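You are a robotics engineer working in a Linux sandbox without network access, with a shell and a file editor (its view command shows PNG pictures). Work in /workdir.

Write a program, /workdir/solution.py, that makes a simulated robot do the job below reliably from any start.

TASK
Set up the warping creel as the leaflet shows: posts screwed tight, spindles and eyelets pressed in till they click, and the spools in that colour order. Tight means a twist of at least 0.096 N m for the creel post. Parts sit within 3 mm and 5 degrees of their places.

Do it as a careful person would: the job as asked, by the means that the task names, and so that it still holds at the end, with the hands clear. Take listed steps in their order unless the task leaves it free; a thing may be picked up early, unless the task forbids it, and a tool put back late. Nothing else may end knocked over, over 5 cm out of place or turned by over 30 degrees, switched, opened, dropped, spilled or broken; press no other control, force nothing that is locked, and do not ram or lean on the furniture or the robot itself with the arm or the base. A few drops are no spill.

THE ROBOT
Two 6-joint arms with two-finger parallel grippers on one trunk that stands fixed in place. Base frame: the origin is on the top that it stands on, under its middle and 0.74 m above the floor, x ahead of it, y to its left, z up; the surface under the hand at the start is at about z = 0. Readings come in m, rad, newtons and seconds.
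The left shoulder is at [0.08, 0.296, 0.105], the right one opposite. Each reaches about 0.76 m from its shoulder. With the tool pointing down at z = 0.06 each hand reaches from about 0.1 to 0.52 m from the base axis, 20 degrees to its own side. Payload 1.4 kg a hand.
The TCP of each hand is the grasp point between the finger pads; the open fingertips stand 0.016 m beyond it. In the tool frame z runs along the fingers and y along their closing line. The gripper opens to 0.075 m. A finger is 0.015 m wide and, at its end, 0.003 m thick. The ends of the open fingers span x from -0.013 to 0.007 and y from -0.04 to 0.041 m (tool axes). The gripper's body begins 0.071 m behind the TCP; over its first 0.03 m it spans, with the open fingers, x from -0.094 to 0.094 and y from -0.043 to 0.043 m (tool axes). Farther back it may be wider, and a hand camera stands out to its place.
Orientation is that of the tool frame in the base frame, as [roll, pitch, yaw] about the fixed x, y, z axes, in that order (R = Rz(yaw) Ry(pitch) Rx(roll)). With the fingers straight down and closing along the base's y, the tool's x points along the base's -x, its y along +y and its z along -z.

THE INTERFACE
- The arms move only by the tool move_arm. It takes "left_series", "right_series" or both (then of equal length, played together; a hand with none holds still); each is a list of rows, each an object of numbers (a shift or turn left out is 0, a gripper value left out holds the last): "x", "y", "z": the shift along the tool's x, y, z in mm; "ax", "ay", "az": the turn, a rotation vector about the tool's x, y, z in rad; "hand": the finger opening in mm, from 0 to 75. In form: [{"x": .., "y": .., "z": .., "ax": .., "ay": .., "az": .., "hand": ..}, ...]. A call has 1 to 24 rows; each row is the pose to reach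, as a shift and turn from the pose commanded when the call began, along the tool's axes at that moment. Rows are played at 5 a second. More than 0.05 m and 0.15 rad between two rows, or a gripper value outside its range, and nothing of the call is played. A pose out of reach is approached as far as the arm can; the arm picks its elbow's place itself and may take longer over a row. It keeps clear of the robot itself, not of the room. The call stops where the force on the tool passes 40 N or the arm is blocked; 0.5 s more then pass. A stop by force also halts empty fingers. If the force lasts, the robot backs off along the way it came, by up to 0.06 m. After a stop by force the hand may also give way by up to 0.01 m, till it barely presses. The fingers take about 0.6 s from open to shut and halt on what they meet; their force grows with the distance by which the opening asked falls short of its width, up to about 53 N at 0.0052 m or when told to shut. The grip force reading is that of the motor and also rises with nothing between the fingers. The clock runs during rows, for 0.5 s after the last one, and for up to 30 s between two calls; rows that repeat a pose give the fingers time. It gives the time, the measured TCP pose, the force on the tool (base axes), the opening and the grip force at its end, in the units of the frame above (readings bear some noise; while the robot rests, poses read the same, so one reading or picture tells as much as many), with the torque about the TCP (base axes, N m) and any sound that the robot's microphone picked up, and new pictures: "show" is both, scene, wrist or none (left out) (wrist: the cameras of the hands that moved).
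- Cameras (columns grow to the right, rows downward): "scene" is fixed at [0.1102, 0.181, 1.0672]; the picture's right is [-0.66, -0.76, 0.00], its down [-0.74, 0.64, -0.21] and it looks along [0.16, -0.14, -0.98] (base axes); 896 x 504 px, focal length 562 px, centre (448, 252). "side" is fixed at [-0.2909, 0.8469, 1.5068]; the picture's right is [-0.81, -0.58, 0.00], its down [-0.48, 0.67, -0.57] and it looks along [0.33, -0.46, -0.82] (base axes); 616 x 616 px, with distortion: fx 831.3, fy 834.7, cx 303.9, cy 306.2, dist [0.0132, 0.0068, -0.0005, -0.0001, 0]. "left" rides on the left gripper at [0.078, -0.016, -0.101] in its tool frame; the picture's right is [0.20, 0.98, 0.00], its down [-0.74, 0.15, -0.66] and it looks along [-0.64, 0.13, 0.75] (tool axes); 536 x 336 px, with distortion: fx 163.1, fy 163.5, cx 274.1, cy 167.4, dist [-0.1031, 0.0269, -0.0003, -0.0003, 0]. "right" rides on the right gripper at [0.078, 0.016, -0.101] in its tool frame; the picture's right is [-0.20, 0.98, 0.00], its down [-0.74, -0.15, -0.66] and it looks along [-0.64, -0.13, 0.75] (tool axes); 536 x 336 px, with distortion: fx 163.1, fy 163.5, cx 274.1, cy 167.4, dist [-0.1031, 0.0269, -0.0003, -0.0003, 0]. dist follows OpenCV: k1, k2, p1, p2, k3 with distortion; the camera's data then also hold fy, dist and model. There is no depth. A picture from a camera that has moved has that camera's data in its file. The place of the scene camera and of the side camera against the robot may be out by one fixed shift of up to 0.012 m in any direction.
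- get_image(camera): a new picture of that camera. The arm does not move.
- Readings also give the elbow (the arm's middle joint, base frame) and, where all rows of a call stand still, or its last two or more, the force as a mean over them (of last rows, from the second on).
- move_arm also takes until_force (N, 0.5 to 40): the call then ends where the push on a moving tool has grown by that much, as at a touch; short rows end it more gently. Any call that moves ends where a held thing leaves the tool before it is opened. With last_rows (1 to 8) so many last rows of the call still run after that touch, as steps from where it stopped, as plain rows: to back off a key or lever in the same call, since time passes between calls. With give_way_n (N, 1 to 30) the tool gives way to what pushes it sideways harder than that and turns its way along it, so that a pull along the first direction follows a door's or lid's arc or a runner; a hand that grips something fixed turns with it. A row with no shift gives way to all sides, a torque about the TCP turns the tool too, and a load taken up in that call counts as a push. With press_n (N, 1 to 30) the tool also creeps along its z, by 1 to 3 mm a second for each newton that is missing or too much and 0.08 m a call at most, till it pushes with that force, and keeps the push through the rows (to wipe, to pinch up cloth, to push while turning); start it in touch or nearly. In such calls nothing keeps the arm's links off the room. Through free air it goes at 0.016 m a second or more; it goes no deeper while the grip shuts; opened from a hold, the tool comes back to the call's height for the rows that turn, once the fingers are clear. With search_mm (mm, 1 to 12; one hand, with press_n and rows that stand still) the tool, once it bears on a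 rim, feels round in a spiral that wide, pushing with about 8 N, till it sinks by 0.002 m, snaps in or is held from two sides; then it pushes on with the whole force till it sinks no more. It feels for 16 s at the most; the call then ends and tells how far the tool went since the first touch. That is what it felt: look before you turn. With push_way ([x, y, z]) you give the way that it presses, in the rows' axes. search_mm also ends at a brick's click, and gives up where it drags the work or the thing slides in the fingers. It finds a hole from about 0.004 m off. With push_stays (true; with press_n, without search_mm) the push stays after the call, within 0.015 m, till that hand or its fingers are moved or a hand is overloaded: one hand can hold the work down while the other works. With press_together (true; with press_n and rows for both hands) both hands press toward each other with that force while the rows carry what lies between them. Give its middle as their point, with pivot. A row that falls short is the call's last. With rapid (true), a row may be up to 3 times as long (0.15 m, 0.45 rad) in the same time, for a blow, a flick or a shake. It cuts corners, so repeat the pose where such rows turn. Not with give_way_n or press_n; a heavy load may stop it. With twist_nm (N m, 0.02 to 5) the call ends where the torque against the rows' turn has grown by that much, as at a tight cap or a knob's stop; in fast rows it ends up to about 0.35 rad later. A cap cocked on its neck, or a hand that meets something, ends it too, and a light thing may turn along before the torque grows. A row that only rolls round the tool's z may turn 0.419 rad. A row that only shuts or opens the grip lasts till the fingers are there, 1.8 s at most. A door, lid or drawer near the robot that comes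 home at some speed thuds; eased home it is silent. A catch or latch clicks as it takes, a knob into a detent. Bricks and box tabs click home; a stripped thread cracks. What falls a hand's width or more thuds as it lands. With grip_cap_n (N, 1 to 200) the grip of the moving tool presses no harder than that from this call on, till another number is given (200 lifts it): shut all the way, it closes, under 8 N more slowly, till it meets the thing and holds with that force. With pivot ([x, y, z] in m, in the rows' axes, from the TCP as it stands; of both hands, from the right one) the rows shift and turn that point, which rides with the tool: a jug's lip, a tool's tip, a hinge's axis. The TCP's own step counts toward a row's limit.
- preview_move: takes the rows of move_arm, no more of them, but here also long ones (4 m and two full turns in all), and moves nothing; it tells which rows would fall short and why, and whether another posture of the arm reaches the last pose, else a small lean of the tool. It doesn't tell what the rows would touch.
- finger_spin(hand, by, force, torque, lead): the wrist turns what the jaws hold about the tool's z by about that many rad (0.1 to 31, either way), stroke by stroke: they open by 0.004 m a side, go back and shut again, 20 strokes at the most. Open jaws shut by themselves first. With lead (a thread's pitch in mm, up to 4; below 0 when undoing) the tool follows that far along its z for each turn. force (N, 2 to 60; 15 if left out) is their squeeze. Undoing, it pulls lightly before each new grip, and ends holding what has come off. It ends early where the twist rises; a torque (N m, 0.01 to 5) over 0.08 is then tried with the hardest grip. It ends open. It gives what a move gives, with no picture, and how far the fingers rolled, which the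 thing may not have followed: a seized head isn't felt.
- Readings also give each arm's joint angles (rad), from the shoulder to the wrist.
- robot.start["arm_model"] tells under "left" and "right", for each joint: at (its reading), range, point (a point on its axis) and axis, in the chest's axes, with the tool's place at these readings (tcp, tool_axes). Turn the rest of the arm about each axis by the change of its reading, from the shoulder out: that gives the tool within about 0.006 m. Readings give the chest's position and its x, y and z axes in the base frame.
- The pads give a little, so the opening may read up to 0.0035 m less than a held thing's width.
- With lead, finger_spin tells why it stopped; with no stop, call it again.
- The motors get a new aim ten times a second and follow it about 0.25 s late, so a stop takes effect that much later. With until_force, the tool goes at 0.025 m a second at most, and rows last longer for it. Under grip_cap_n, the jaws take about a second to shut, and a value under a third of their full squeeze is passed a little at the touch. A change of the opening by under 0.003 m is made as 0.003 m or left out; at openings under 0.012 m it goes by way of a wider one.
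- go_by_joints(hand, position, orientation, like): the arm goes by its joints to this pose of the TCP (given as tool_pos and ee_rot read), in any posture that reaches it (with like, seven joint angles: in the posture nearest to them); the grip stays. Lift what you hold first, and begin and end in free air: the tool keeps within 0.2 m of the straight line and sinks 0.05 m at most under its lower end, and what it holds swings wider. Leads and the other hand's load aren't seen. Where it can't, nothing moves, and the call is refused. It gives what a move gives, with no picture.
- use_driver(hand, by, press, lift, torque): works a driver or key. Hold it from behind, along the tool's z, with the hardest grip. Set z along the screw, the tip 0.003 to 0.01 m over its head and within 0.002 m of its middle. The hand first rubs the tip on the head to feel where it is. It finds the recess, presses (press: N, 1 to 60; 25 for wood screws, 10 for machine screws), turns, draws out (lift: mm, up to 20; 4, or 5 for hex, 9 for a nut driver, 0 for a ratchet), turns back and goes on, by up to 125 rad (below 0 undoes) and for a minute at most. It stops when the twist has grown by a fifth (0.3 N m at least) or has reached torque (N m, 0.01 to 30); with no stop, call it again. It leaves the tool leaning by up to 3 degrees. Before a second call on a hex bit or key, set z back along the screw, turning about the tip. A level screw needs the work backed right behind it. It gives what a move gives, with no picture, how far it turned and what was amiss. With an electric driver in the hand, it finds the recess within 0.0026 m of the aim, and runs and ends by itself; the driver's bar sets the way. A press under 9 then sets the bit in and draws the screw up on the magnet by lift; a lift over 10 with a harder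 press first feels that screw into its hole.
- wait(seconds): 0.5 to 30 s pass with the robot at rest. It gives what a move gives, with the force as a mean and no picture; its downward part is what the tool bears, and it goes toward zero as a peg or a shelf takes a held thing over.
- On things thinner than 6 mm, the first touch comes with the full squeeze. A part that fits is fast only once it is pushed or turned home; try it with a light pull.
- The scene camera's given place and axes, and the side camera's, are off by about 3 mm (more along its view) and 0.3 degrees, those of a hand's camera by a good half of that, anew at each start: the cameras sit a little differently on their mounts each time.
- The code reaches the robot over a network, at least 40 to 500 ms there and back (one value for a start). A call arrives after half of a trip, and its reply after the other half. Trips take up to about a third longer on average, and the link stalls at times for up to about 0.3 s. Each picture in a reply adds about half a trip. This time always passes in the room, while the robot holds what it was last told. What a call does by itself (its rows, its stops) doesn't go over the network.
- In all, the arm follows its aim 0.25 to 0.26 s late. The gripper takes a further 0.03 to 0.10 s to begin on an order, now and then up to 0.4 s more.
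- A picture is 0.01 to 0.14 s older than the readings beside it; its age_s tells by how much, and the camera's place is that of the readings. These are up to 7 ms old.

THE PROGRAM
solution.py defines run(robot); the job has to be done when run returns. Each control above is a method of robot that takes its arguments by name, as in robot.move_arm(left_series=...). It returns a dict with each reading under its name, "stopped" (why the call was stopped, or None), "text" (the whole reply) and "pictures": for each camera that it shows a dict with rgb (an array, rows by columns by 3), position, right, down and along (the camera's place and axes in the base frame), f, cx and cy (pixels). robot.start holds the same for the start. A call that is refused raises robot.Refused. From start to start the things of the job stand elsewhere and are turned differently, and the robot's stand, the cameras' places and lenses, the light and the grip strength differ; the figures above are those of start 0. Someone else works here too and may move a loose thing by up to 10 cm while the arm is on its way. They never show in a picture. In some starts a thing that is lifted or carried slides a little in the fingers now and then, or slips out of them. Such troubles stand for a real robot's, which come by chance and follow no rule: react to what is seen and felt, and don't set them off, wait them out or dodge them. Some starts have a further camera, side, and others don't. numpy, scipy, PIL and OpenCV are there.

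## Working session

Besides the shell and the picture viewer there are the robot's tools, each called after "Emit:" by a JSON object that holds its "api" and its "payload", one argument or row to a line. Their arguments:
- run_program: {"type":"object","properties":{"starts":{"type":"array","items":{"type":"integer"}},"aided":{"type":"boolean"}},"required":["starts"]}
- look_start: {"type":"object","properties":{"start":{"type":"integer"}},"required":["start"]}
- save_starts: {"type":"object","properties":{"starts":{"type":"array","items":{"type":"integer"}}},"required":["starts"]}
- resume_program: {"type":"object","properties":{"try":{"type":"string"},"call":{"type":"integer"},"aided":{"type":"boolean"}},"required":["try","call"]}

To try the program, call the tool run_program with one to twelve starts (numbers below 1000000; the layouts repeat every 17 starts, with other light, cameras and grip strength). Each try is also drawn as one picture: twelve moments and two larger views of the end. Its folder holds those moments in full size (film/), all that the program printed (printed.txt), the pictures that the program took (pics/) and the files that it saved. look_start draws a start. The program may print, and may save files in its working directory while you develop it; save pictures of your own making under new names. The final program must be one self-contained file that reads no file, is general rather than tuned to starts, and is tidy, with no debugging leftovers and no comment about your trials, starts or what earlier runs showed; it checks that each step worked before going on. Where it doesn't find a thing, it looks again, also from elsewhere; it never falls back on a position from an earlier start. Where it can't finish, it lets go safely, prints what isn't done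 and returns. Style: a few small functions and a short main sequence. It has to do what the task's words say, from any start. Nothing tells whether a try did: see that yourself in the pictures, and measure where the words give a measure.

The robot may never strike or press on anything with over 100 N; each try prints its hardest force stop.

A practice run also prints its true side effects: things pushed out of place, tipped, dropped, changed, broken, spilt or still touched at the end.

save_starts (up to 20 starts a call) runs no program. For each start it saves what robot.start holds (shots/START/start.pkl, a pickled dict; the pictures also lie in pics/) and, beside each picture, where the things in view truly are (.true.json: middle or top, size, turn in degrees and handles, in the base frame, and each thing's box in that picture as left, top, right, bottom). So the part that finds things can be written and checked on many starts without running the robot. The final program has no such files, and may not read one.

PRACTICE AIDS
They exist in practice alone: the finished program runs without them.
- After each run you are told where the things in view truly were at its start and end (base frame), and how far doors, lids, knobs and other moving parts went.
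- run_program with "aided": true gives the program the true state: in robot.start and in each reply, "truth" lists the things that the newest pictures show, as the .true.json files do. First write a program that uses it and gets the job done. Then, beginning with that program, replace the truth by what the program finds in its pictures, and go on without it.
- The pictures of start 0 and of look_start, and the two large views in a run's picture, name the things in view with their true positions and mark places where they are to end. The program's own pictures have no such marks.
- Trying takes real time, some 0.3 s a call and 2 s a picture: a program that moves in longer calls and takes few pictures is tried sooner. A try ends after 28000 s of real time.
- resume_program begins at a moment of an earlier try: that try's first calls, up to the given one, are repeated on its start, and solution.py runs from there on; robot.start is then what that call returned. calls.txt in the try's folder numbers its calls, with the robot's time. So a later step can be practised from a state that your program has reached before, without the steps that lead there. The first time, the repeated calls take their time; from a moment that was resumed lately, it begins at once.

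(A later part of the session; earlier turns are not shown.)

```bash
cd /workdir; cat src/c_track.py
```

```text
from b_shape import *

# ---------------------------------------------------------------- the model of the work place


def spread(*values):
    """Standard deviations of a pose: three in mm, three in degrees."""
    return np.array(values) * np.repeat([MM, DEG], 3)


class Node:
    """A pose, given against a parent, whose uncertainty the world keeps; a thing if it has a kind."""

    def __init__(self, world, local=None, sigma=(0,) * 6, parent=None, kind=None):
        self.world, self.parent, self.kind, self.shape = world, parent, kind, SHAPES.get(kind)
        self.known, self.local, self.trust, self.tries = local is not None, np.eye(4) if local is None else local, 0, 0
        self.slots = world.enrol(self, sigma)

    @property
    def pose(self):
        return self.local if self.parent is None else self.parent.pose @ self.local

    def shift(self, step):
        self.local = self.local @ pose(step[:3], step[3:])

    def sensitivity(self):
        """Twist of the node, in its own axes, for each of its unknowns."""
        return np.eye(6)

    def lineage(self):
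        return [self] + (self.parent.lineage() if self.parent else [])

    def place(self, where, sigma, parent=None, axes=None):
        """Start anew at this pose in the world, now riding on parent; sigma holds about the frame axes."""
        self.parent, self.local = parent, where if parent is None else inv(parent.pose) @ where
        self.known, self.trust = True, 0
        self.world.forget(self, 0, np.zeros(6))
        self.world.doubt(self, sigma, where if axes is None else axes)


class World:
    """All nodes, with one covariance of their errors: a Kalman filter that is fed with edges from pictures."""

    def __init__(self):
        self.nodes, self.cov = [], np.zeros((0, 0))

    @property
    def things(self):
        return [node for node in self.nodes if node.shape and node.known]

    @property
    def seen(self):
        return [thing for thing in self.things if thing.shape.seen]

    def enrol(self, node, sigma):
        start, n = len(self.cov), len(sigma)
        self.nodes.append(node)
        self.cov = np.pad(self.cov, (0, n))
        self.cov[start:, start:] = np.diag(np.square(sigma))
        return np.arange(start, start + n)

    def forget(self, node, keep, sigma):
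        """Scale what is known of a node's error by keep and add fresh doubt."""
        self.cov[node.slots] *= keep
        self.cov[:, node.slots] *= keep
        self.cov[node.slots, node.slots] += np.square(sigma)

    def doubt(self, node, sigma, axes):
        """Add doubt about a node's pose that holds along and about the axes of a frame."""
        m = inv(node.pose) @ axes
        turn = m[:3, :3]
        root = np.block([[turn, np.cross(m[:3, 3], turn.T).T], [np.zeros((3, 3)), turn]]) * sigma
        self.cov[np.ix_(node.slots, node.slots)] += root @ root.T

    def jacobian(self, node, points, directions):
        """How far points fixed to a node move along the directions, for each unknown."""
        rows = np.zeros((len(points), len(self.cov)))
        for link in node.lineage() if node else []:
            m = link.pose
            moment = np.cross(points - m[:3, 3], directions)
            rows[:, link.slots] = np.hstack([directions @ m[:3, :3], moment @ m[:3, :3]]) @ link.sensitivity()
        return rows

    def shift(self, step):
        for node in self.nodes:
            node.shift(step[node.slots])

    def cast(self, eye, rays, skin=0.0):
        """Distance and colour of the first thing that each ray meets."""
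        with np.errstate(divide='ignore'):
            depth = np.where(rays[:, 2] < 0, -(eye[2] + skin) / rays[:, 2], np.inf)
        colour = np.where(depth < 0.9, COLOUR['table'], COLOUR['unknown'])
        for thing in self.seen:
            m = thing.pose
            start, ways = (eye - m[:3, 3]) @ m[:3, :3], rays @ m[:3, :3]
            entry = thing.shape.entry(start, ways, skin)
            nearer = entry < depth
            steel = start[2] + entry[nearer] * ways[nearer, 2] < thing.shape.steel_below
            colour[nearer], depth[nearer] = np.where(steel, COLOUR['steel'], thing.shape.colour), entry[nearer]
        return depth, colour

    def state(self):
        return self.cov.copy(), [(node, dict(vars(node))) for node in self.nodes]

    def restore(self, state):
        self.cov = state[0].copy()
        for node, values in state[1]:
            vars(node).update(values)

    def descend(self, view, things, moved, widths):
        """From a first step on, move all nodes till the edges of the things lie on those in the view."""
        after = self.cov
        self.shift(moved)
        for width in widths:
            edges = Edges(self, view.follow(), things).search(int(2.5 * width + 1))
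            for _ in range(4):
                points = edges.points()
                miss, trust = edges.match(edges.offsets(points), width)
                rows, weight = edges.jacobian(points), trust * edges.share / max(0.6 * width, 0.5) ** 2
                information = rows.T @ (rows * weight[:, None])
                after = np.linalg.solve(np.eye(len(moved)) + self.cov @ information, self.cov)
                step = after @ (rows.T @ (weight * miss) + information @ moved) - moved
                self.shift(step)
                view.follow()
                moved = moved + step
        self.cov = (after + after.T) / 2
        return Edges(self, view, things).tally()

    def first_steps(self, view, things):
        """A few steps, drawn from the present doubt, that bring most edges near those in the view."""
        edges, (values, vectors) = Edges(self, view, things), np.linalg.eigh(self.cov)
        draws = np.random.default_rng(0).normal(size=(2500, len(values))) @ (1.4 * vectors * np.sqrt(np.maximum(values, 0))).T
        offsets = draws @ edges.jacobian(edges.points()).T
        doubt = np.sqrt(np.square(offsets).mean()) if offsets.size else 0
        if doubt < 2.5:
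            return []
        edges.search(int(min(3 * doubt, 45)), 8)
        merit = np.array([edges.match(row, 0.3 * doubt)[1] @ edges.share for row in offsets])
        steps = []
        for _ in range(4):
            steps.append(draws[merit.argmax()])
            merit[np.square(offsets - offsets[merit.argmax()]).mean(1) < (0.4 * doubt) ** 2] = 0
        return steps

    def attempt(self, view, things):
        """The tally of the best fit that some first steps lead to, and the state that it would leave."""
        before, steps, tries = self.state(), self.first_steps(view, things), []
        for step in [np.zeros(len(self.cov))] + steps:
            tries.append((self.descend(view, things, step, (6, 3, 1.5, 0.7) if steps else (3, 1.5, 0.7)), self.state()))
            self.restore(before)
        view.follow()
        return max(tries, key=lambda one: one[0].sum(0) @ [-0.2, 1])

    def fit(self, view, things, suspect=None):
        """Bring the model into line with a view, if it can be; gives for each thing its outline expected and shown.

        Things that the view doesn't show where they should be are given to suspect, which may add doubt for a second try."""
        before = self.state()
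        tally, after = self.attempt(view, things)
        astray = tally @ [-0.3, 1] < -2
        if suspect and any([suspect(thing) for thing in itertools.compress(things, astray)]):
            second = self.attempt(view, things)
            if (second[0] - tally).sum(0) @ [-0.2, 1] > 5 and (second[0][astray] @ [-0.35, 1]).max() > 4.5:
                log('   rescued', [(t.kind, a, b) for t, a, b in zip(things, tally, second[0]) if a @ [-0.3, 1] < -2])
                tally, after = second
        view.fitted = np.maximum(tally @ [-0.3, 1], -2).sum() > 3
        self.restore(after if view.fitted else before)
        view.follow()
        return dict(zip(things, tally))


class View:
    """One picture, taken by the camera at a node."""

    def __init__(self, picture, camera, mask=None):
        self.rgb, self.camera = picture['rgb'], camera
        self.log = np.log(self.rgb.astype(np.float32) + 12)
        self.focal = np.array([picture['f'], picture.get('fy', picture['f'])])
        self.centre = np.array([picture['cx'], picture['cy']]) - 0.5
        self.dist = np.array(picture.get('dist', np.zeros(5)), float)
        self.mask = np.zeros(self.rgb.shape[:2], np.uint8) if mask is None else mask
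        self.pose, self.fitted = camera.pose, False

    def follow(self):
        if self.camera:
            self.pose = self.camera.pose
        return self

    @cached_property
    def cast(self):
        """The colour of the light, judged by the green table."""
        green = self.log[..., 1] > np.maximum(self.log[..., 0], self.log[..., 2]) + 0.03
        green = cv2.erode((green & (self.mask == 0)).astype(np.uint8), np.ones((9, 9))) > 0
        return np.median(self.log[green], 0) - LEVELS[COLOUR['table']] if green.sum() > 200 else np.zeros(3, np.float32)

    def balanced(self):
        return cv2.GaussianBlur(self.log, (0, 0), 0.8) - self.cast

    def glare(self):
        """How nearly each pixel is washed out, from 0 to 1."""
        palest = cv2.GaussianBlur(self.rgb.min(2).astype(np.float32), (0, 0), 0.8)
        return np.clip((palest - max(np.percentile(palest, 99.9), 230)) / 25 + 1.3, 0, 1)

    def table(self):
        """The pixels that show bare table."""
        like = norm(chroma(self.balanced()) - TINTS[COLOUR['table']], axis=2) < 0.1
        return cv2.erode((like & (self.mask == 0)).astype(np.uint8), np.ones((3, 3)))

    def hide(self, balls):
        """Mask what these balls cover."""
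        size = balls[:, 3] / norm(balls[:, :3] - self.pose[:3, 3], axis=1) * self.focal[0] * 1.05 + 2.5
        for pixel, radius in zip(self.project(balls[:, :3]), size):
            if np.abs(pixel).max() < 2000:
                cv2.circle(self.mask, tuple(np.rint(pixel).astype(int)), int(radius + 0.5), 1, -1)

    def project(self, points):
        local = (points - self.pose[:3, 3]) @ self.pose[:3, :3]
        depth = np.maximum(local[..., 2], 0.25 * norm(local, axis=-1) + 1e-9)
        x, y = local[..., 0] / depth, local[..., 1] / depth
        k1, k2, p1, p2, k3 = self.dist
        r = x * x + y * y
        gain = 1 + r * (k1 + r * (k2 + r * k3))
        pixels = np.stack([x * gain + 2 * p1 * x * y + p2 * (r + 2 * x * x),
                           y * gain + p1 * (r + 2 * y * y) + 2 * p2 * x * y], -1) * self.focal + self.centre
        return np.where((local[..., 2] < depth)[..., None], -1e4, pixels)

    def rays(self, pixels):
        flat = ((pixels - self.centre) / self.focal).reshape(-1, 2)
        if flat.size:
            flat = cv2.undistortPointsIter(flat[:, None], np.eye(3), self.dist, None, None, (cv2.TERM_CRITERIA_COUNT, 25, 0))[:, 0]
        return unit(np.c_[flat, np.ones(len(flat))]) @ self.pose[:3, :3].T

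    def sample(self, image, pixels, mode=cv2.INTER_LINEAR):
        out = np.zeros(pixels.shape[:-1] + image.shape[2:], image.dtype)
        if out.size:
            maps = pixels.astype(np.float32).reshape(len(pixels), -1, 2)
            out.flat = cv2.remap(image, maps[..., 0], maps[..., 1], mode, borderMode=cv2.BORDER_REPLICATE)
        return out

    def shows(self, pixels, border=3):
        size = np.array(self.rgb.shape[1::-1])
        inside = ((pixels >= border) & (pixels < size - border)).all(-1)
        column, row = np.moveaxis(np.clip(np.rint(pixels), 0, size - 1).astype(int), -1, 0)
        return inside & (self.mask[row, column] == 0)


def chroma(log):
    """The part of a log colour that shade doesn't change."""
    return log - log.mean(-1, keepdims=True)


LEVELS = np.log(np.array(list(PALETTE.values()), np.float32) + 12)
TINTS = chroma(LEVELS)


class Edges:
    """The edge points of some things that a view should show, and the edges that it does show near them."""

    def __init__(self, world, view, things):
        self.world, self.view, self.things = world, view, things
        eye, rows, owner = view.pose[:3, 3], [], []
        for i, thing in enumerate(things):
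            m = thing.pose
            local = thing.shape.edges_from(apply(inv(m), eye))
            rows.append(np.c_[local[:, :3], apply(m, local[:, :3]), local[:, 3:6] @ m[:3, :3].T, local[:, 12]])
            owner += [i] * len(local)
        rows, owner = np.vstack(rows), np.array(owner, int)
        pixels = view.project(rows[:, 3:6])
        along = view.project(rows[:, 3:6] + MM * rows[:, 6:9]) - pixels
        keep = view.shows(pixels) & (norm(along, axis=1) > 0.08) & (norm(along, axis=1) < 9)
        sight = rows[keep, 3:6] - eye
        keep[keep] = world.cast(eye, unit(sight), 0.4 * MM)[0] > norm(sight, axis=1) - 0.2 * MM
        self.local, self.owner, self.pixels = rows[keep, :3], owner[keep], pixels[keep]
        self.normal = unit(along[keep]) @ [[0, 1], [-1, 0]]
        self.mark = rows[keep, 9].astype(int)
        self.outward = np.sign(((view.project(rows[keep, 3:6] + MM * np.cross(rows[keep, 6:9], Z)) - self.pixels)
                                * self.normal).sum(1))
        spacing = np.array([thing.shape.spacing for thing in things])[self.owner]
        self.length = norm(along[keep], axis=1) * spacing / MM
        self.share = np.clip(self.length / 6, 0.15, 1)

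    def points(self):
        out = np.zeros_like(self.local)
        for i, thing in enumerate(self.things):
            out[self.owner == i] = apply(thing.pose, self.local[self.owner == i])
        return out

    def offsets(self, points):
        """How far across its edge each point now lies from where the search began, in pixels."""
        return ((self.view.project(points) - self.pixels) * self.normal).sum(1)

    def jacobian(self, points):
        slope = np.stack([self.offsets(points + 1e-5 * axis) for axis in (X, Y, Z)], 1)
        slope = (slope - self.offsets(points)[:, None]) / 1e-5
        rows = -self.world.jacobian(self.view.camera, points, slope)
        for i, thing in enumerate(self.things):
            mine = self.owner == i
            rows[mine] += self.world.jacobian(thing, points[mine], slope[mine])
        return rows

    def search(self, reach, count=5):
        """Keep the best few edges within reach of each point, rated by strength and by the colours on their sides."""
        view, steps = self.view, np.arange(-reach - 2.5, reach + 2.6, 0.5)
        line = self.pixels[:, None] + steps[:, None] * self.normal[:, None]
        along = (self.normal @ [[0, 1], [-1, 0]])[:, None]
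        profile = sum(view.sample(view.log, line + k * along) for k in (-0.8, 0, 0.8)) / 3
        value = np.exp(profile)
        strength = norm((value[:, 6:-4] - value[:, 4:-6]), axis=2)
        change = (profile[:, 8:-2] + profile[:, 10:] - profile[:, 2:-8] - profile[:, :-10]) / 2
        contrast = norm(profile[:, 7:-3] - profile[:, 3:-7], axis=2)
        rating = contrast ** 2 / (contrast ** 2 + 0.13 ** 2) * self.colour_match(change) * view.shows(line[:, 5:-5], 1)
        before, peak, after = strength[:, :-2], strength[:, 1:-1], strength[:, 2:]
        rating = np.where((peak > before) & (peak >= after), rating[:, 1:-1], 0)
        place = steps[6:-6] + 0.25 * (after - before) / np.maximum(2 * peak - before - after, 1e-6)
        best = np.argsort(-rating, 1)[:, :count]
        self.found, self.rating = np.take_along_axis(place, best, 1), np.take_along_axis(rating, best, 1)
        return self

    def colour_match(self, change):
        eye = self.view.pose[:3, 3]
        sides = [self.world.cast(eye, self.view.rays(self.pixels + k * self.normal))[1] for k in (-1.2, 1.2)]
        for side, sign in zip(sides, (-1, 1)):
            inner = (self.mark >= 0) & (self.outward == -sign)
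            side[inner] = self.mark[inner]
        wanted = TINTS[sides[1]] - TINTS[sides[0]]
        miss = norm(chroma(change) - wanted[:, None], axis=2) / (0.13 + 0.45 * norm(wanted, axis=1))[:, None]
        match = np.exp(-0.5 * miss ** 2)
        match[(sides[0] == COLOUR['unknown']) | (sides[1] == COLOUR['unknown'])] = 0.6
        hole = self.mark == COLOUR['hole']
        match[hole] = np.clip(change[hole].mean(2) * self.outward[hole, None] / 0.3, 0, 1)
        self.share = self.share * np.where((sides[0] == sides[1]) & ~hole, 0.5, 1)
        return match

    def match(self, offsets, width):
        """For each point the miss to its likeliest edge, and how far that edge is to be trusted."""
        miss = self.found - offsets[:, None]
        trust = self.rating / (1 + (miss / np.reshape(width, (-1, 1))) ** 2) ** 2
        best = trust.argmax(1)[:, None]
        return np.take_along_axis(miss, best, 1)[:, 0], np.take_along_axis(trust, best, 1)[:, 0]

    def tally(self):
        """For each thing the length of outline that the view should show, and how much of it it does show."""
        trust = self.search(3).match(np.zeros(len(self.pixels)), 1.0)[1]
        return np.stack([np.bincount(self.owner, self.share * part, len(self.things)) for part in (1, trust)], 1)
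```

```bash
cd /workdir; cat src/g_look.py; sed -n 118,220p src/f_grasp.py
```

```text
from f_grasp import *

# ---------------------------------------------------------------- looking

FIXTURES = ('base', 'spindle board', 'spool board')
PARTS = ('rail', 'post', 'post', *COLOURS, *['spindle'] * 4, *['eyelet'] * 4)
LOST, SLIDE = -4, spread(2.5, 0.1, 2.5, 0.1, 2.5, 0.1)
# The share of its outline that a find has to show, where that isn't the usual one.
PLAIN = {**dict.fromkeys(FIXTURES, 0.42), 'eyelet': 0.36, **dict.fromkeys(('blue', 'red', 'yellow'), 0.15)}
PARKED = np.array([1, -0.6, 0, 1.4, 0, 0])
# Where the leaflet draws the spools, from left to right, in two of its panels.
DRAWN = np.array([[(0, -0.1256 - 0.0168 * i, 0.203 - 0.0025 * i), (0, -0.0234 - 0.0172 * i, 0.0685 - 0.0023 * i)] for i in range(4)])


class Snag(Exception):
    """A step didn't work out."""


def need(condition, complaint):
    if not condition:
        raise Snag(complaint)


class Shop(World):
    """The robot and the things of the job."""

    def __init__(self, robot):
        super().__init__()
        self.robot, self.rng, self.bare = robot, np.random.default_rng(0), np.zeros(GRID.shape[:2], bool)
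        self.arms, self.phantoms, self.clutter = [Arm(self, robot, side) for side in SHOULDER], [], np.ones(self.bare.shape)
        self.scene = Node(self, picture_pose(robot.start['pictures']['scene']), spread(7, 7, 7, 0.3, 0.3, 0.5))
        for kind in ('mast', 'unseen'):
            Node(self, np.eye(4), kind=kind)
        for kind in (*FIXTURES, 'label', 'leaflet', 'wall', *PARTS):
            Node(self, kind=kind)
        self.base = self['base']

    def __getitem__(self, kind):
        return next(node for node in self.nodes if node.kind == kind)

    def clock(self):
        return self.arms[0].reply['t']

    def missing(self, kind):
        return [node for node in self.nodes if node.kind == kind and not node.known]

    def loose(self, kinds=PARTS):
        return [thing for thing in self.things if thing.kind in kinds and thing.parent is None]

    def suspect(self, thing):
        """Allow that a fixture has been pushed or a held thing has slid a long way; tells whether the thing is such."""
        if thing.kind in FIXTURES:
            self.forget(thing, 1, spread(10, 10, 0, 0, 0, 2.5))
        holders = [arm for arm in self.arms if arm.held is thing]
        for arm in holders:
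            self.forget(arm.hand, 1, 4 * HAND_DOUBT)
            self.doubt(thing, 3 * SLIDE, arm.hand.pose)
        return thing.kind in FIXTURES or bool(holders)

    def look(self, arm=None, picture=None):
        """Take a picture with a hand's camera, else the scene camera, and bring the model into line with it."""
        name = arm.side if arm else 'scene'
        view = View(picture or self.robot.get_image(camera=name)['pictures'][name], arm.camera if arm else self.scene)
        for each in self.arms:
            view.hide(np.c_[each.balls(each.q)])
        things = [thing for thing in self.seen if thing.kind != 'leaflet' or self['unseen'].known]
        view.tally = self.fit(view, things, self.suspect) if things else {}
        if view.fitted:
            self.bare |= bare_table(view)
            self.clutter = clutter_gap(self, Ground(self))
            for thing, (expected, shown) in view.tally.items():
                thing.trust = min(thing.trust + shown - 0.17 * expected, 2)
        if arm:
            view.camera = None
        return view


def park(arm):
    """Fold the arm up out of the way; tells whether it got there."""
    goal = PARKED * np.r_[np.sign(SHOULDER[arm.side][1]), np.ones(5)]
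    return norm(goal - arm.q) < 0.1 or travel(arm, goal) or travel(arm, goal * np.r_[0, np.ones(5)])


def turn_of(arm):
    """Make room for this arm."""
    park(arm.other)
    return arm


def view_of(shop, point, distance, arm=None, views=()):
    """Views (one or none) of a point by a hand's camera, if possible from another side than these views."""
    arms = [arm] if arm else sorted(shop.arms, key=lambda arm: norm(point - SHOULDER[arm.side]))
    for more, arm in itertools.product((0, 0.05, 0.1, 0.2), arms):
        if norm(point - SHOULDER[arm.side]) < 0.8:
            for q in viewpoints(turn_of(arm), [point + 0.02 * Z], [distance + more - 0.02] * 2, [view.pose[:3, 3] for view in views])[:2]:
                if travel(arm, q):
                    view = shop.look(arm)
                    return [view] if view.fitted or sum(expected for expected, _ in view.tally.values()) < 30 else []
    return []


def close_views(shop, point):
    """Views of a point from close by and from two sides."""
    views = view_of(shop, point, 0.19)
    return views + view_of(shop, point, 0.19, views=views)


def overview(shop):
    """A view by the scene camera, with both arms out of its way."""
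    for arm in shop.arms:
        park(arm)
    return shop.look()


def middle(thing):
    return apply(thing.pose, thing.shape.bounds.mean(0))


def settle(thing, where, size):
    """Put a thing at rest at a pose that is good to about size mm and degrees."""
    flat = spread(1, 1, 0, 0, 0, 0.4) if thing.shape.boxes else spread(1, 1, 0.2, 0.3, 0.3, 0)
    centre = pose(apply(where, thing.shape.bounds.mean(0)))
    thing.place(where, size * (flat if where[2, 2] > 0.9995 else spread(1, 1, 0.7, 1, 1, 1)), axes=centre)


def slide_into_place(thing, views, flips=(0,)):
    """Slide a long rod along its axis, and with flips turn it end for end, to where the views show it best."""
    def merit(local):
        thing.local = local
        return sum(Edges(thing.world, view, [thing]).tally()[0] @ [-0.2, 1] for view in views)

    start, length = thing.local, thing.shape.bounds[:, 2].sum()
    best = max((start @ pose(Z * (shift * MM + flip * length), X * np.pi * flip) for flip in flips for shift in range(-14, 15)), key=merit)
    log('   slide', twist(inv(start) @ best) / spread(*[1] * 6), merit(best) - merit(start))
    thing.local = best if merit(best) > merit(start) + 3 / len(flips) else start


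def refit(thing, views, where):
    settle(thing, where, 1.5)
    for view in views:
        thing.world.fit(view, [thing])


def trial(thing, views, where, weight):
    """How well views agree with a thing that is fitted to them from this pose on."""
    before = thing.world.state()
    refit(thing, views, where)
    expected, shown = sum(Edges(thing.world, view, [thing]).tally()[0] for view in views)
    thing.world.restore(before)
    return np.sqrt(weight) * shown - 0.2 * expected


def locate(shop, kind, views):
    """Put the missing things of a kind where these views show them; gives the place of a find too faint to count."""
    search = views and shop.missing(kind) and Search(shop, [view.follow() for view in views], kind)
    for thing in shop.missing(kind) if search else []:
        where, expected, shown = search.best()
        log('   locate', kind, where[:3, 3] / MM, where[:3, 2], '%.0f %.2f' % (shown, shown / (expected + 1e-9)))
        if shown < max(PLAIN.get(kind, 0.32) * expected, 12 if kind == 'eyelet' else 20):
            return where[:3, 3] if shown > 0.25 * expected else None
        if kind == 'eyelet':
            where = max(search.rivals(where), key=lambda rival: trial(thing, views, *rival))[0]
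        refit(thing, views, where)
        if kind == 'post' and thing.pose[2, 2] < 0.9:
            slide_into_place(thing, views, (0, 1))
        settle(thing, thing.pose, 1.2)


def hunt(shop, kind, near, views, enough=1):
    """Look from above, after each faint find, and ever wider round a place, till enough loose things of a kind are known."""
    spiral = (np.clip(near + 0.08 * np.sqrt(i) * heading(2.4 * i), [0.1, -0.55, 0], [0.5, 0.85, 0]) for i in itertools.count())
    hints, later = [], []
    for turn in range(24):
        hint = locate(shop, kind, views + later[-6:])
        if len(shop.loose([kind])) >= enough:
            return
        if turn == 16:
            shop.phantoms.clear()
        if turn % 8 == 0:
            views = [view for view in views if not view.camera] + [overview(shop)]
        elif hint is not None and all(norm(hint - old) > 0.03 for old in hints):
            hints.append(hint)
            later += close_views(shop, hint)
        else:
            later += view_of(shop, next(spiral), 0.24) + view_of(shop, next(spiral), 0.24)
    raise Snag('no %s is to be seen' % kind)


def shades(shop, views, points):
    """The mean colour of each row of points, by the views that show them; NaN if none does."""
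    total, count = 0, 0
    for view in views:
        pixels, sight = view.follow().project(points), points - view.pose[:3, 3]
        depth, away = shop.cast(view.pose[:3, 3], unit(sight).reshape(-1, 3))[0].reshape(sight.shape[:2]), norm(sight, axis=2)
        weight = (view.shows(pixels) * (depth > away - 5 * MM) * (view.focal[0] / away) ** 2)[..., None]
        total, count = total + (weight * view.sample(view.balanced(), pixels)).sum(1), count + weight.sum(1)
    return total / np.where(count > 0, count, np.nan)


def find_front(shop, views):
    """Turn the model of the base so that its label lies where the views show it."""
    label = SHAPES['label'].edges[:, :3] * [0.5, 0.9, 1] + SHAPES['label'].bounds.mean(0) * [0.5, 0, 0]
    for _ in range(4):
        front, back = shades(shop, views, apply(shop.base.pose, [label, label * [-1, 1, 1]]))[:, 2]
        log('   front', front, back)
        if abs(front - back) > 0.2:
            shop.base.place(shop.base.pose @ about_z(np.pi * (back > front)), np.zeros(6))
            return shop['label'].place(shop.base.pose, np.zeros(6), shop.base)
        views = view_of(shop, middle(shop.base), 0.34, views=views) or views
    raise Snag("the base's label is not to be seen")


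def read_leaflet(shop, views):
    """The colours of the spools, from left to right, as the leaflet draws them."""
    points = apply(shop['leaflet'].pose, (DRAWN[:, :, None] + Z * np.array([[-3], [0], [3]]) * MM).reshape(4, -1, 3))
    for _ in range(5):
        tints = chroma(shades(shop, views, points))
        tints -= tints.mean(0)
        fits = sorted((np.sum(unit(tints.ravel()) * TINTS[[COLOUR[name] for name in order]].ravel()), order)
                      for order in itertools.permutations(COLOURS))
        log('   leaflet', fits[-1], fits[-2][0])
        if fits[-1][0] > 1.02 * fits[-2][0] > 1:
            return fits[-1][1]
        views = views + view_of(shop, points.mean((0, 1)), 0.3, views=views)
    raise Snag('the leaflet cannot be read')


def survey(shop):
    """Find the fixtures and the tall parts from high above; gives the order of the colours."""
    views = [shop.look(picture=shop.robot.start['pictures']['scene'])]
    for arm in shop.arms:
        arm.play(arm.sweep(arm.q, arm.q - [0, 0.55, 0, 0, 0, 0]), rest=0)
    views.append(overview(shop))
    for kind in FIXTURES[::-1]:
        hunt(shop, kind, np.array([0.3, 0.15, 0]), views)
    shop.forget(shop.base, 0, np.zeros(6))
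    for arm in shop.arms[::-1]:
        board = min((middle(shop[kind]) for kind in FIXTURES[1:]), key=lambda at: -at[1] * SHOULDER[arm.side][1])
        for share in (0.55, 0.1, 1.1):
            views += view_of(shop, share * board + (1 - share) * middle(shop.base), 0.36, arm, views[-1:])
    find_front(shop, views)
    for kind in ('leaflet', 'rail', 'post', *COLOURS):
        hunt(shop, kind, home(shop, kind), views, PARTS.count(kind) or 1)
    locate(shop, 'spindle', views)
    sheet = shop['leaflet'].pose
    shop['wall'].place(frame(sheet[:3, 3], sheet[:3, 0], Z), np.zeros(6))
    order = read_leaflet(shop, views)
    shop['unseen'].known = False
    return order


def home(shop, kind):
    """Where things of a kind are first looked for."""
    if kind == 'leaflet':
        return apply(shop.base.pose, 0.2 * X)
    return middle(shop['spool board' if kind in (*COLOURS, 'eyelet') else 'spindle board'])


def catch_up(shop, views):
    """Find those things again that the pictures no longer show at their places."""
    for thing in shop.loose((*FIXTURES, *PARTS)):
        if thing.trust < LOST:
            log('   lost', thing.kind, thing.trust)
            before, count, thing.known = thing.pose, len(shop.loose([thing.kind])), False
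            hunt(shop, thing.kind, before[:3, 3], views, 0 if thing.kind in ('spindle', 'eyelet') else count)
            if thing is shop.base and thing.pose[:3, 0] @ before[:3, 0] < 0:
                settle(thing, thing.pose @ about_z(np.pi), 1.2)


def covered(thing):
    """Whether another loose thing lies on this one."""
    balls = thing.shape.balls
    raised = apply(thing.pose, balls[:, :3]) + Z * np.array([8, 16, 24])[:, None, None] * MM
    return solid_gap([other for other in thing.world.loose() if other is not thing], raised, balls[:, 3]).min() < -2 * MM


def fetch(shop, kind):
    """A loose thing of a kind that lies free, just seen from close by."""
    for _ in range(8):
        if not shop.loose([kind]):
            lost = shop.missing(kind)[0]
            hunt(shop, kind, middle(lost) if lost.pose[:3, 3].any() else home(shop, kind), [])
        thing = min(shop.loose([kind]), key=lambda thing: (covered(thing), thing.tries))
        spot, tries, thing.tries = middle(thing), thing.tries, 0
        settle(thing, thing.pose, 2)
        views = close_views(shop, spot)
        if views and (kind in ('spindle', 'eyelet') or thing.pose[2, 2] < 0.9):
            thing.known = False
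            locate(shop, kind, views)
        catch_up(shop, views)
        near = [other for other in shop.loose([kind]) if norm(middle(other) - spot) < 0.02]
        for thing in near[:1]:
            thing.tries = tries + 1
            if views and not covered(thing):
                return thing
    raise Snag('no %s can be made out' % kind)
def resting_places(thing, n=400):
    """Poses in which a thing can be put down in the open, on the bare table or in a tray."""
    world, ground, size = thing.world, Ground(thing.world), norm(np.diff(thing.shape.bounds, axis=0))
    height = ground.at(GRID)
    flat = (world.bare & (height == 0)) | (np.abs(height - TRAY_FLOOR) < MM)
    spots = GRID[cv2.distanceTransform(flat.astype(np.uint8), cv2.DIST_L2, 3) * CELL > min(size / 2 + 0.02, 0.05)]
    spots = spots[np.min([norm(spots - at, axis=1) for at in SHOULDER.values()], 0) < 0.5]
    spots = spots[world.rng.integers(len(spots), size=n)]
    places = np.c_[spots[:, :2], world.rng.uniform(0, 2 * np.pi, n), [GRIPS[thing.kind].tilt] * n, np.ones(n)]
    places[:, :2] -= heading(places[:, 2])[:, :2] * np.sin(places[:, 3:4]) * thing.shape.bounds.mean(0)[2]
    poses, balls = ground.rest(thing.shape, places), thing.shape.balls
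    others = [other for other in world.things if other is not thing]
    level = poses[:, 2, 3] - ground.at(spots) < 0.016
    return poses[level & (solid_gap(others, apply(poses, balls[:, :3]) + 0.008 * Z, balls[:, 3]) > 0.006)]


def rate_at_rest(arm, thing, grip, places, holds, **options):
    return rate(arm, thing, grip, places, holds, step=20 if grip.endwise else 180 if grip.tilt else 40, **options)


def by_way_of_rest(reaches, makeshifts, seat):
    """Grasps that take a thing to a resting place from which it can be taken to its seat, each with that place."""
    thing, grip = reaches[0].thing, reaches[0].grip
    places = resting_places(thing)
    onward = np.full(len(places), -np.inf)
    for reach in reaches:
        puts = np.full(len(reach.cost), -np.inf)
        puts[reach.plain] = rate_at_seat(reach.arm, thing, seat, reach.holds[reach.plain], step=20)[0] - reach.cost[reach.plain]
        holds = reach.varied(puts)
        if len(holds):
            onward = np.maximum(onward, (rate_at_rest(reach.arm, thing, grip, places, reach.holds[holds], spare=1)[0] + puts[holds]).max(1))
    onward -= 2 * norm(places[:, :3, 3] - thing.pose[:3, 3], axis=1)
    options = []
    for batch in np.array_split(np.argsort(-onward), len(places) // 40 + 1):
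        for reach in reaches + makeshifts:
            holds = reach.varied(reach.picks[0])
            if len(holds):
                puts = rate_at_rest(reach.arm, thing, reach.grip, places[batch], reach.holds[holds])[0]
                merit = onward[batch, None] + reach.picks[0][holds] + puts - (18 if reach in reaches else 20)
                i, k = np.unravel_index(merit.argmax(), merit.shape)
                options.append((reach.grasp(merit[i, k], holds[k]), places[batch[i]]))
        if any(np.isfinite(grasp.merit) for grasp, _ in options):
            break
    return options


def plan(thing, seat):
    """A grasp for a thing, and the place at which it is to be put down first, if it can't go straight to its seat."""
    reaches, makeshifts = ([Reach(arm, thing, grip) for arm in thing.world.arms for grip in grips]
                           for grips in ([GRIPS[thing.kind]], MAKESHIFTS.get(thing.kind, [])))
    options = [(grasp, None) for grasp in (reach.direct(seat) for reach in reaches) if grasp]
    if not any(grasp.merit > 10 for grasp, _ in options):
        options += by_way_of_rest(reaches, makeshifts, seat)
    return max((option for option in options if np.isfinite(option[0].merit)), key=lambda option: option[0].merit, default=(None, None))


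def stand_off(arm, tool, opening, distance=0.035):
    """The pose near this one from which the open hand has the clearest straight way to it."""
    ways = unit(np.array([Z, -tool[:3, 2], Z - tool[:3, 2], tool[:3, 0], tool[:3, 0] + Z, -tool[:3, 0] + Z, -tool[:3, 0]]))
    poses = pose(ways[:, None] * np.linspace(0.25, 1, 4)[:, None] * distance) @ tool
    q = arm.posture(poses)
    gaps = np.where(usable(q), clearance(arm, np.nan_to_num(q).reshape(-1, 6), opening).reshape(-1, 4), -1)
    merit = np.minimum(gaps.min(1), 4 * MM) + 0.1 * np.minimum(gaps[:, -1], 10 * MM) - 0.1 * MM * np.arange(len(ways))
    return poses[merit.argmax(), -1] if merit.max() > -0.5 else tool


def stroke(arm, post, hold):
    """The longest run of postures in which the hand turns clockwise with a post."""
    q = arm.posture(post.pose @ about_z(-np.arange(0, 720, 6.5) * DEG) @ hold)
    good = room(q) > 0.03
    if good.any():
        good[good] = clearance(arm, q[good], 0.04, [post], alone=True) > 6 * MM
    return q[max((run[good[run]] for run in np.split(np.arange(len(q)), np.flatnonzero(~good))), key=len)]


def turning_hold(post):
    """The arm and the hold that give the longest strokes with a post."""
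    holds = [grasp_pose((0, height), lean * DEG, 0) for lean in (0, -8, -16, -24, 8, 16, 24) for height in (0.125, 0.11, 0.09)]
    return max(((arm, hold) for arm in post.world.arms for hold in holds if fits_hand(post, hold)),
               key=lambda option: min(len(stroke(option[0], post, option[1])), 30) - 15 * abs(option[1][0, 2]))


def yielding(arm, q, point):
    """How far beyond postures q the joints have to be aimed for each newton that bears down on a point."""
    moments = joint_moments(link_frames(q, arm.side), apply(inv(arm.foot()), point), -Z)
    return moments * (1 / STIFFNESS + np.abs(arm.error[12:18]))


def push_poses(arm, point, n=2500):
    """Tool poses about a point in which the shut fingertips can bear down on it, and what each costs."""
    rng = arm.world.rng
    turns = pose((0, 0, 0), heading(rng.uniform(0, 2 * np.pi, n)) * rng.uniform(0, 1.1, (n, 1))) @ about_z(rng.uniform(0, 2 * np.pi, n)) @ DOWN
    tools = turns @ pose(np.clip(5 * turns[:, 2, :3], -1, 1) * [0.007, 0.003, 0] - [-0.002, 0, 0.016])
    q = arm.posture(pose(point + np.array([0, 0.016])[:, None, None] * Z) @ tools)
    good = (room(q) > 0.03).all(0)
    tools, q = tools[good], q[0, good]
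    give = yielding(arm, q, point) if len(q) else q
    cost = np.where(joint_room(q + 25 * give) > 0.02, 35 * norm(give, axis=1) + 0.1 * tools[:, 2, 2], np.inf)
    cost += 0.1 * (joint_room(q + 35 * give) < 0.02) + sum(0.1 * (norm(q - shunned, axis=1) < 0.35) for shunned in arm.shunned)
    best = np.argsort(cost)[:min(np.isfinite(cost).sum(), 40)]
    return [(cost[i], arm, tools[i]) for i in best if clearance(arm, arm.posture(pose(point + 0.012 * Z) @ tools[i])[None], 0, alone=True) > 7 * MM]
```

```bash
cd /workdir; for r in 63 66; do echo == $r; awk '/ eyelet \[/{e=1} e' runs/027_start$r/log.txt | grep -v -E 'push|reached' | cut -c1-130 | head -75; done
```

```text
== 63
 636 1368    locate eyelet [-22.8  28.    9.6] [ 1.  0. -0.] 4 0.33
 642 1386    locate eyelet [166.2 131.4   8. ] [0. 0. 1.] 3 0.33
 646 1397    locate eyelet [169.7 135.6  19.2] [-0.5 -0.9 -0. ] 22 0.37
 646 1397    locate eyelet [ 577.7 -310.     9.5] [0.5 0.8 0.3] 5 0.32
 650 1408    locate eyelet [168.6 136.3  21.9] [-0.5 -0.9 -0. ] 17 0.48
 650 1408    locate eyelet [214.9 -50.3  18.3] [-0.5  0.8  0.3] 5 0.38
 650 1408   eyelet [168.6 137.   23.5] left merit 8.0 [-11.   0. -14.   0.  90.   0.] rest
 655 1424    gripped 10.6 [-0.3 -0.5 -0.1 -0.3 -0.5  0.2]
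 667 1440    locate eyelet [180.8 227.7   9.5] [-0.3 -1.   0. ] 24 0.66
 667 1440    locate eyelet [ 518.2 -305.3    9.7] [ 0.4 -0.9 -0. ] 9 0.40
 667 1440   eyelet [180.6 228.4   9.2] left merit 14.1 [-10.7   0.   10.4   0.  125.    0. ] 
 672 1452    gripped 17.6 [-0.3 -1.4  1.7  0.5 -0.3  0.6]
 680 1474    hover 0 0 [-1.9 -2.5 35.8] in hand [   3.1   -0.    15.8   -0.  -124.5   -0.1]
 681 1477      hook [-1.8 -1.7] -4.8
 682 1479      hook [-2.9 -0.7] 4.9
 683 1480      sink [0.5 2.5 4.1] [-1.4 -3.3 -3.4]
 685 1480      seen [0.6 1.7 3. ]
 686 1482    down [0.6 1.7 3.2] [-1.1 -3.4 -1.2]
 690 1486    seated [ 0.   0.1  4.6 -0.   0.   0. ] 1.3245701874774647
 698 1504    press left lean 20 [ 0.   5.5  5.6  6.5 -3.7  1.1]
 701 1507    !! ['heard: snap']
 704 1510 CHECKPOINT 11 cpu 176
 706 1512    locate eyelet [-25.5  27.9   9.6] [0.9 0.2 0.3] 5 0.36
 713 1534    unfitted look left
 713 1534    locate eyelet [252.4 314.6  43.7] [-0.1 -1.   0.1] 0 0.00
 718 1546    locate eyelet [404.  -49.6  17.7] [-0.5  0.8  0.3] 16 0.29
 724 1564    locate eyelet [182.6   8.6  26. ] [0. 0. 1.] 20 0.48
 724 1564    locate eyelet [407.9 -39.6  17.7] [ 0.9 -0.2  0.3] 33 0.31
 730 1587    locate eyelet [182.3   9.2  26. ] [0. 0. 1.] 17 0.58
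 730 1587    locate eyelet [270.4  28.6   8. ] [0. 0. 1.] 7 0.39
 730 1587   eyelet [182.8   8.6  25. ] left merit 13.8 [ -6.6   0.   17.8   0.  160.    0. ] 
 736 1604    gripped 17.6 [ 0.7 -1.3  0.1 -0.1  0.  -0.2]
 744 1624    hover 0 0 [-0.4 -1.4 36.3] in hand [  -0.3   -0.    18.8    0.  -162.7   -0. ]
 745 1627      hook [-2.7 -0.1] -5.7
 746 1628      hook [-1.4  0.2] 4.6
 747 1630      sink [1.7 0.2 2.7] [-2.2 -0.4 -3. ]
 749 1630      seen [0.8 0.3 2.6]
 750 1632    down [0.9 0.3 2.9] [-3.4  0.  -4.1]
 754 1636    seated [-0.  -0.1  1.5  0.   0.   0. ] 2
 762 1652    press left lean 18 [ 0.   4.9  5.6  6.4  1.6 -0.5]
 765 1656    !! ['heard: snap']
 768 1658 CHECKPOINT 12 cpu 197
 770 1661    locate eyelet [-24.1  27.4   9.5] [1.  0.1 0. ] 4 0.34
 778 1687    rescued [('base', array([17.6,  2.4]), array([23.2, 14.9]))]
 778 1687    locate eyelet [585.6 -86.3   9.5] [-0.9  0.4  0. ] 2 0.37
 785 1709    locate eyelet [659.7   8.9   9.5] [-0.1 -1.   0.3] 5 0.30
 795 1744    locate eyelet [253.5 485.1  43.6] [-0.4 -0.9 -0. ] 0 0.00
 799 1752    locate eyelet [249.7 397.8  43.7] [-0.2  0.9  0.3] 0 0.00
 806 1774    locate eyelet [253.4 460.5  43.6] [ 0.8 -0.5  0.3] 0 0.00
 812 1792    locate eyelet [408.1 -39.5  18.4] [ 0.9 -0.2  0.3] 32 0.33
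 812 1792    locate eyelet [255.7 513.6  13. ] [-0.7  0.7  0.3] 0 0.00
 816 1804    locate eyelet [265.9  24.9  17.5] [0.7 0.6 0.3] 11 0.50
 818 1809    locate eyelet [-26.2  27.3   0. ] [0. 0. 1.] 3 0.31
 826 1832    locate eyelet [ 516.1 -310.7    9.7] [0.1 0.9 0.3] 4 0.27
 830 1844    unfitted look right
 832 1847    unfitted look right
 832 1847    locate eyelet [244.9 470.7  43.5] [-0.1 -1.   0. ] 0 0.00
 837 1861    locate eyelet [407.8 -40.3  18. ] [ 0.9 -0.2  0.3] 18 0.30
 842 1875    locate eyelet [407.8 -39.8  17.8] [ 0.9 -0.2  0.3] 35 0.37
 842 1875    locate eyelet [265.7  24.5  17.6] [0.7 0.6 0.3] 32 0.36
 846 1892    locate eyelet [413.2 -40.5   8. ] [0. 0. 1.] 15 0.49
 846 1892   eyelet [407.3 -39.5  17.1] left merit 13.7 [-9.2  0.   4.3  0.  95.   0. ] 
 852 1911    gripped 18.1 [ 0.5  0.3 -1.4  0.2 -0.  -0.1]
 859 1926    hover 0 0 [-2.7 -0.6 34.3] in hand [  5.6   0.1   7.1   0.  -93.6   0. ]
 860 1928      hook [-2.3 -0.1] -4.6
 861 1930      hook [-3.2  1.1] 4.4
 862 1932      sink [-1.9  2.5  9.5] [ 1.8 -0.3  4. ]
 864 1932      seen [-1.9  2.4 10.7]
 866 1935      hook [-2.9  4. ] -4.7
 867 1937      hook [-3.7  2.3] 3.6
 868 1939      sink [-2.2  3.5 10.9] [1.3 0.2 4.7]
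 870 1939      seen [-2.3  2.8 11.7]
 872 1942      hook [-3.9 -1. ] -3.5
 873 1944      hook [-4.  -2.7] 3.2
 874 1946      sink [-4.9 -1.  10.6] [ 1.1 -0.8  5. ]
== 66
 602 1296    locate eyelet [645.9 -19.2   9.6] [-0.   1.   0.3] 3 0.37
 608 1316    locate eyelet [ 646.8 -136.8    9.5] [-0.   1.   0.3] 11 0.32
 617 1349    unfitted look right
 617 1349    locate eyelet [211.3 143.6  18.7] [-0.8  0.5 -0. ] 6 0.39
 623 1366    locate eyelet [227.8  84.   18.4] [ 0.7 -0.6  0.3] 29 0.54
 623 1366    locate eyelet [192.5  67.1  26. ] [0. 0. 1.] 21 0.63
 623 1366    locate eyelet [212.1 142.1  17.7] [-0.8  0.5  0.3] 24 0.41
 623 1366    locate eyelet [648.2 -16.1   9.7] [0.1 1.  0.3] 12 0.22
 628 1388    locate eyelet [227.2  85.2  17.5] [ 0.7 -0.8 -0. ] 22 0.60
 628 1388    locate eyelet [ 660.1 -195.2    9.6] [-0.4  0.9  0.3] 7 0.39
 628 1388   eyelet [225.9  86.   18.6] left merit 9.4 [-11.4   0.    7.5   0.  100.    0. ] 
 633 1404    gripped 17.6 [-1.4  1.1 -1.5 -0.1 -0.2  0.3]
 641 1421    hover 0 0 [-1.7  2.6 35.5] in hand [   3.7   -0.1   12.1    0.  -102.4   -0. ]
 642 1424      hook [-4.4  1.4] -5.5
 643 1426      hook [-3.5 -0.4] -0.2
 644 1428      hook [ 0.9 -0.5] 3.7
 645 1430      sink [ 0.3 -0.3  4.8] [-1.4  4.   2.5]
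 647 1430      seen [ 0.5 -0.7  4.2]
 648 1431    down [ 0.3 -0.4  3.9] [ 2.2 -4.6 -1.8]
 652 1435    seated [-0.1  0.   3.8  0.  -0.   0. ] 1.9288167000498744
 660 1455    press left lean 38 [ 0.   5.7  7.  10.8 18.3 -3.1]
 663 1458    !! ['heard: snap']
 666 1461 CHECKPOINT 11 cpu 164
 670 1470    locate eyelet [192.5  67.2  26. ] [0. 0. 1.] 23 0.75
 670 1470    locate eyelet [656.7 -15.7  12.6] [-0.8  0.3  0.5] 4 0.40
 670 1470   eyelet [192.6  67.   25. ] left merit 13.4 [ -7.4   0.   17.2   0.  155.    0. ] 
 675 1484    gripped 17.5 [ 0.6 -0.3  0.7  0.2 -0.   0.3]
 683 1505    hover 0 0 [-0.1  1.  38.2] in hand [   0.4   -0.2   19.4    0.  -153.4   -0.2]
 684 1508      hook [-2.5  0.4] -5.9
 685 1510      hook [-3.2  0.3] 2.0
 686 1511      hook [-0.5  0.6] 4.4
 687 1513      sink [ 1.2 -0.8  2.7] [-3.3 -1.5 -5.2]
 689 1513      seen [ 0.1 -0.3  2. ]
 690 1515    down [ 0.  -0.2  4.4] [2.  1.5 3.4]
 694 1518    seated [-0.  -0.1  1.4  0.  -0.   0. ] 2
 702 1536    press left lean 42 [ 0.   4.9  6.6  7.9 20.8 -2.9]
 704 1538    !! ['heard: snap']
 707 1541 CHECKPOINT 12 cpu 172
 712 1552    locate eyelet [212.2 143.2  20.2] [-0.7  0.6  0.3] 14 0.33
 712 1552    locate eyelet [ 527.5 -342.1    9.6] [-0.6  0.8 -0. ] 3 0.37
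 712 1552   eyelet [212.6 142.2  19.5] left merit 5.8 [ -3.  -11.   -1.    0.  127.3 127.3] rest
 717 1570    gripped 25.9 [-0.1 -0.   1.2  0.  -0.1 -0.1]
 730 1591    locate eyelet [254.1 110.4  17.5] [ 1. -0.  0.] 23 0.52
 730 1591    locate eyelet [664.4 -23.3   9.5] [0.2 1.  0. ] 6 0.39
 730 1591   eyelet [253.  110.5  17.2] left merit 13.8 [-9.2  0.   4.3  0.  95.   0. ] 
 736 1607    gripped 17.7 [ 0.1  0.4 -1.  -0.1 -0.2  0. ]
 743 1622    hover 0 0 [-2.6  0.9 37.2] in hand [  2.9   0.    8.1  -0.  -96.   -0. ]
 744 1625      hook [-3.5  0.5] -5.1
 745 1627      hook [-2.7 -0.6] 1.2
 746 1628      hook [0.7 0.1] 5.4
 747 1630      sink [-0.3  0.5  6.3] [ 1.9 -0.6  1.9]
 749 1630    unfitted look right
 749 1630      seen [ 0.2 -0.2  6.3]
 750 1632    down [0.9 0.  5.1] [ 0.1 -1.4  2.3]
 754 1636    seated [-0.1  0.1  3.8 -0.  -0.  -0. ] 2
 762 1653    press left lean 36 [  0.    4.8   6.6   9.7 -16.6   2.1]
 765 1656    !! ['heard: snap']
 768 1659 CHECKPOINT 13 cpu 187
 770 1662    locate eyelet [648.  -16.8   9.5] [0.1 1.  0. ] 4 0.44
 778 1691    locate eyelet [ 646.7 -190.8    9.6] [ 0.2 -1.  -0. ] 10 0.37
 786 1718    locate eyelet [ 489.5 -276.2    9.5] [-0.4  0.9  0. ] 10 0.27
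 788 1722    unfitted look right
 790 1724    locate eyelet [238.7 -35.6  22.6] [ 0.9 -0.3  0.3] 7 0.27
 794 1734    locate eyelet [237.8 -25.5  17.7] [ 0.1 -1.   0.3] 19 0.29
 800 1750    locate eyelet [323.2 532.5   9.3] [-0.5  0.9  0.2] 0 0.00
 807 1772    locate eyelet [236.7 -25.9  17.5] [ 0.1 -1.   0. ] 38 0.35
 812 1792    locate eyelet [ 480.  -113.1    9.6] [-0.9 -0.3  0.3] 4 0.35
 814 1798    locate eyelet [647.2 -16.6   9.5] [0.1 1.  0. ] 4 0.43
 821 1822    locate eyelet [ 645.7 -152.6    9.8] [ 0.  -1.   0.3] 11 0.31
 824 1833    unfitted look right
 828 1848    unfitted look right
 828 1848    locate eyelet [ 646.2 -244.1    9.6] [-0.  -1.   0.3] 14 0.27
 831 1861    unfitted look right
 834 1870    unfitted look right
 834 1870    locate eyelet [238.5 -25.7  17.5] [ 0.1 -1.  -0. ] 12 0.29
```

```bash
cd /workdir; for r in 63 66 65; do echo == $r; awk '/ eyelet \[/{e=1} e' runs/027_start$r/log.txt | grep -v -E 'push|reached|locate|unfitted' | awk '$1>852' | cut -c1-110 | grep -E 'hover|sink|seen|seated|SNAG|merit|down|snap' | head -48; done
```

```text
== 63
 859 1926    hover 0 0 [-2.7 -0.6 34.3] in hand [  5.6   0.1   7.1   0.  -93.6   0. ]
 862 1932      sink [-1.9  2.5  9.5] [ 1.8 -0.3  4. ]
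 864 1932      seen [-1.9  2.4 10.7]
 868 1939      sink [-2.2  3.5 10.9] [1.3 0.2 4.7]
 870 1939      seen [-2.3  2.8 11.7]
 874 1946      sink [-4.9 -1.  10.6] [ 1.1 -0.8  5. ]
 876 1946      seen [-5.3 -1.4 11.7]
 882 1956      sink [ 3.5  4.6 10.6] [ 0.6 -1.4  4.5]
 884 1956      seen [ 3.   5.2 11.6]
 894 1972    hover 0 1 [ 3.7 -4.4 20.3] in hand [  6.1   0.1   7.    0.  -94.6   0.1]
 897 1977      sink [-1.7  3.7  9.4] [ 0.4 -1.6  3.9]
 899 1977      seen [-1.8  2.7 10.7]
 903 1984      sink [-1.3  2.1  8.5] [1.4 0.  3.5]
 905 1984      seen [-1.2  1.4  9.3]
 906 1988    down [-0.6  2.4  9.7] [ 2.3 -3.8 -1.9]
 910 1991    seated [-0. -0.  5.  0. -0. -0.] 0.9367180213958832
 924 2017    !! ['heard: snap']
 931 2027   eyelet [266.1  24.   17.5] right merit 13.8 [-9.2  0.   4.3  0.  95.   0. ] 
 943 2058    hover 0 0 [ 1.3  1.3 25.8] in hand [  2.1  -0.2   8.3  -0.  -94.7  -0.1]
 947 2065      sink [0.4 2.  7.2] [1.3 2.9 2.9]
 949 2065      seen [0.1 1.5 7.8]
 950 2066    down [-0.   0.6  5.1] [3.3 2.7 1. ]
 954 2070    seated [-0.   0.   1.3  0.   0.   0. ] 2
 964 2089    !! ['heard: snap']
== 66
 868 1971   eyelet [236.3 -26.3  17.2] left merit 5.7 [-11.    0.    3.5   0.   90.    0. ] 
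 883 2010    hover 0 0 [ 0.7  1.8 39.3] in hand [  1.3   0.2  12.8  -0.  -91.2   0.1]
 887 2018      sink [ 1.2 -0.2 16.5] [4.2 1.5 4.7]
 889 2018      seen [ 1.8  1.6 15.6]
 894 2027      sink [ 1.2  0.8 17.1] [1.7 1.9 5. ]
 896 2027      seen [ 1.3  2.3 16. ]
 902 2038      sink [ 3.7 -0.2 15.1] [4.9 1.9 4.3]
 904 2038      seen [ 3.3  1.1 14.2]
 910 2048      sink [ 2.8  0.8 16.5] [2.9 0.3 5.3]
 912 2048      seen [ 2.5  2.  15.6]
 923 2066    hover 0 1 [ 7.8 -2.2 24.8] in hand [  0.5   0.3  14.   -0.  -90.2   0.1]
 941 2096      sink [ 4.4  0.4 13.8] [ 1.9 -0.6  4.4]
 943 2096      seen [ 4.5  1.5 12.9]
 955 2116      sink [ 5.1  0.2 13.1] [4.2 1.2 3.4]
 957 2116      seen [ 4.7  1.3 12.5]
 958 2118 SNAG the eyelet does not go in
 973 2150   eyelet [390.4 283.1   9.2] left merit 14.3 [ -9.9   0.   12.2   0.  135.    0. ] 
 987 2185    hover 0 0 [-1.2  0.3 35.8] in hand [   1.4    0.2   15.5    0.  -136.     0.1]
 993 2197      sink [-0.2  1.   4.6] [-2.  -1.1 -2.8]
 995 2197      seen [0.  1.3 3.8]
 996 2199    down [0.  1.3 4.5] [-2.4 -0.2 -2.8]
1000 2202    seated [ 0.1  0.1  2.1 -0.  -0.   0. ] 2
1010 2222    !! ['heard: snap']
== 65
 944 2211   eyelet [214.    7.5  17.6] right merit -2.2 [-10.3   0.  -12.9   0.   80.    0. ] rest
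1207 2972 SNAG no eyelet is to be seen
1317 3296   eyelet [254.8 -20.5  17.5] left merit 13.8 [-10.7   0.   10.4   0.  125.    0. ] 
1332 3336    hover 0 0 [ 1.7 -1.4 37.3] in hand [   1.4    0.2   14.9    0.  -125.7    0.2]
1336 3344      sink [1.3 1.8 6.3] [-2.1  0.3 -1.2]
1338 3344      seen [0.8 1.3 5.1]
1339 3346    down [1.3 0.8 4.7] [-3.8  0.  -2.6]
1343 3350    seated [-0.  -0.1  4.2  0.   0.   0. ] 1.3070622179916946
1354 3372    !! ['heard: snap']
1492 3774 SNAG no eyelet is to be seen
1647 4227 SNAG no eyelet is to be seen
1910 4999 SNAG no eyelet is to be seen
2160 5759 SNAG no eyelet is to be seen
2400 6524 SNAG no eyelet is to be seen
2528 6928 SNAG no eyelet is to be seen
2823 7829 SNAG no eyelet is to be seen
2887 8026   eyelet [212.7 -80.8  17.5] right merit 1.5 [-10.3   0.  -12.9   0.   80.    0. ] rest
3180 8944 SNAG no eyelet is to be seen
3308 9349 SNAG no eyelet is to be seen
3473 9860 SNAG no eyelet is to be seen
3600 10248 SNAG no eyelet is to be seen
3835 10998 SNAG no eyelet is to be seen
    raise Snag('no %s is to be seen' % kind)
g_look.Snag: no eyelet is to be seen
```

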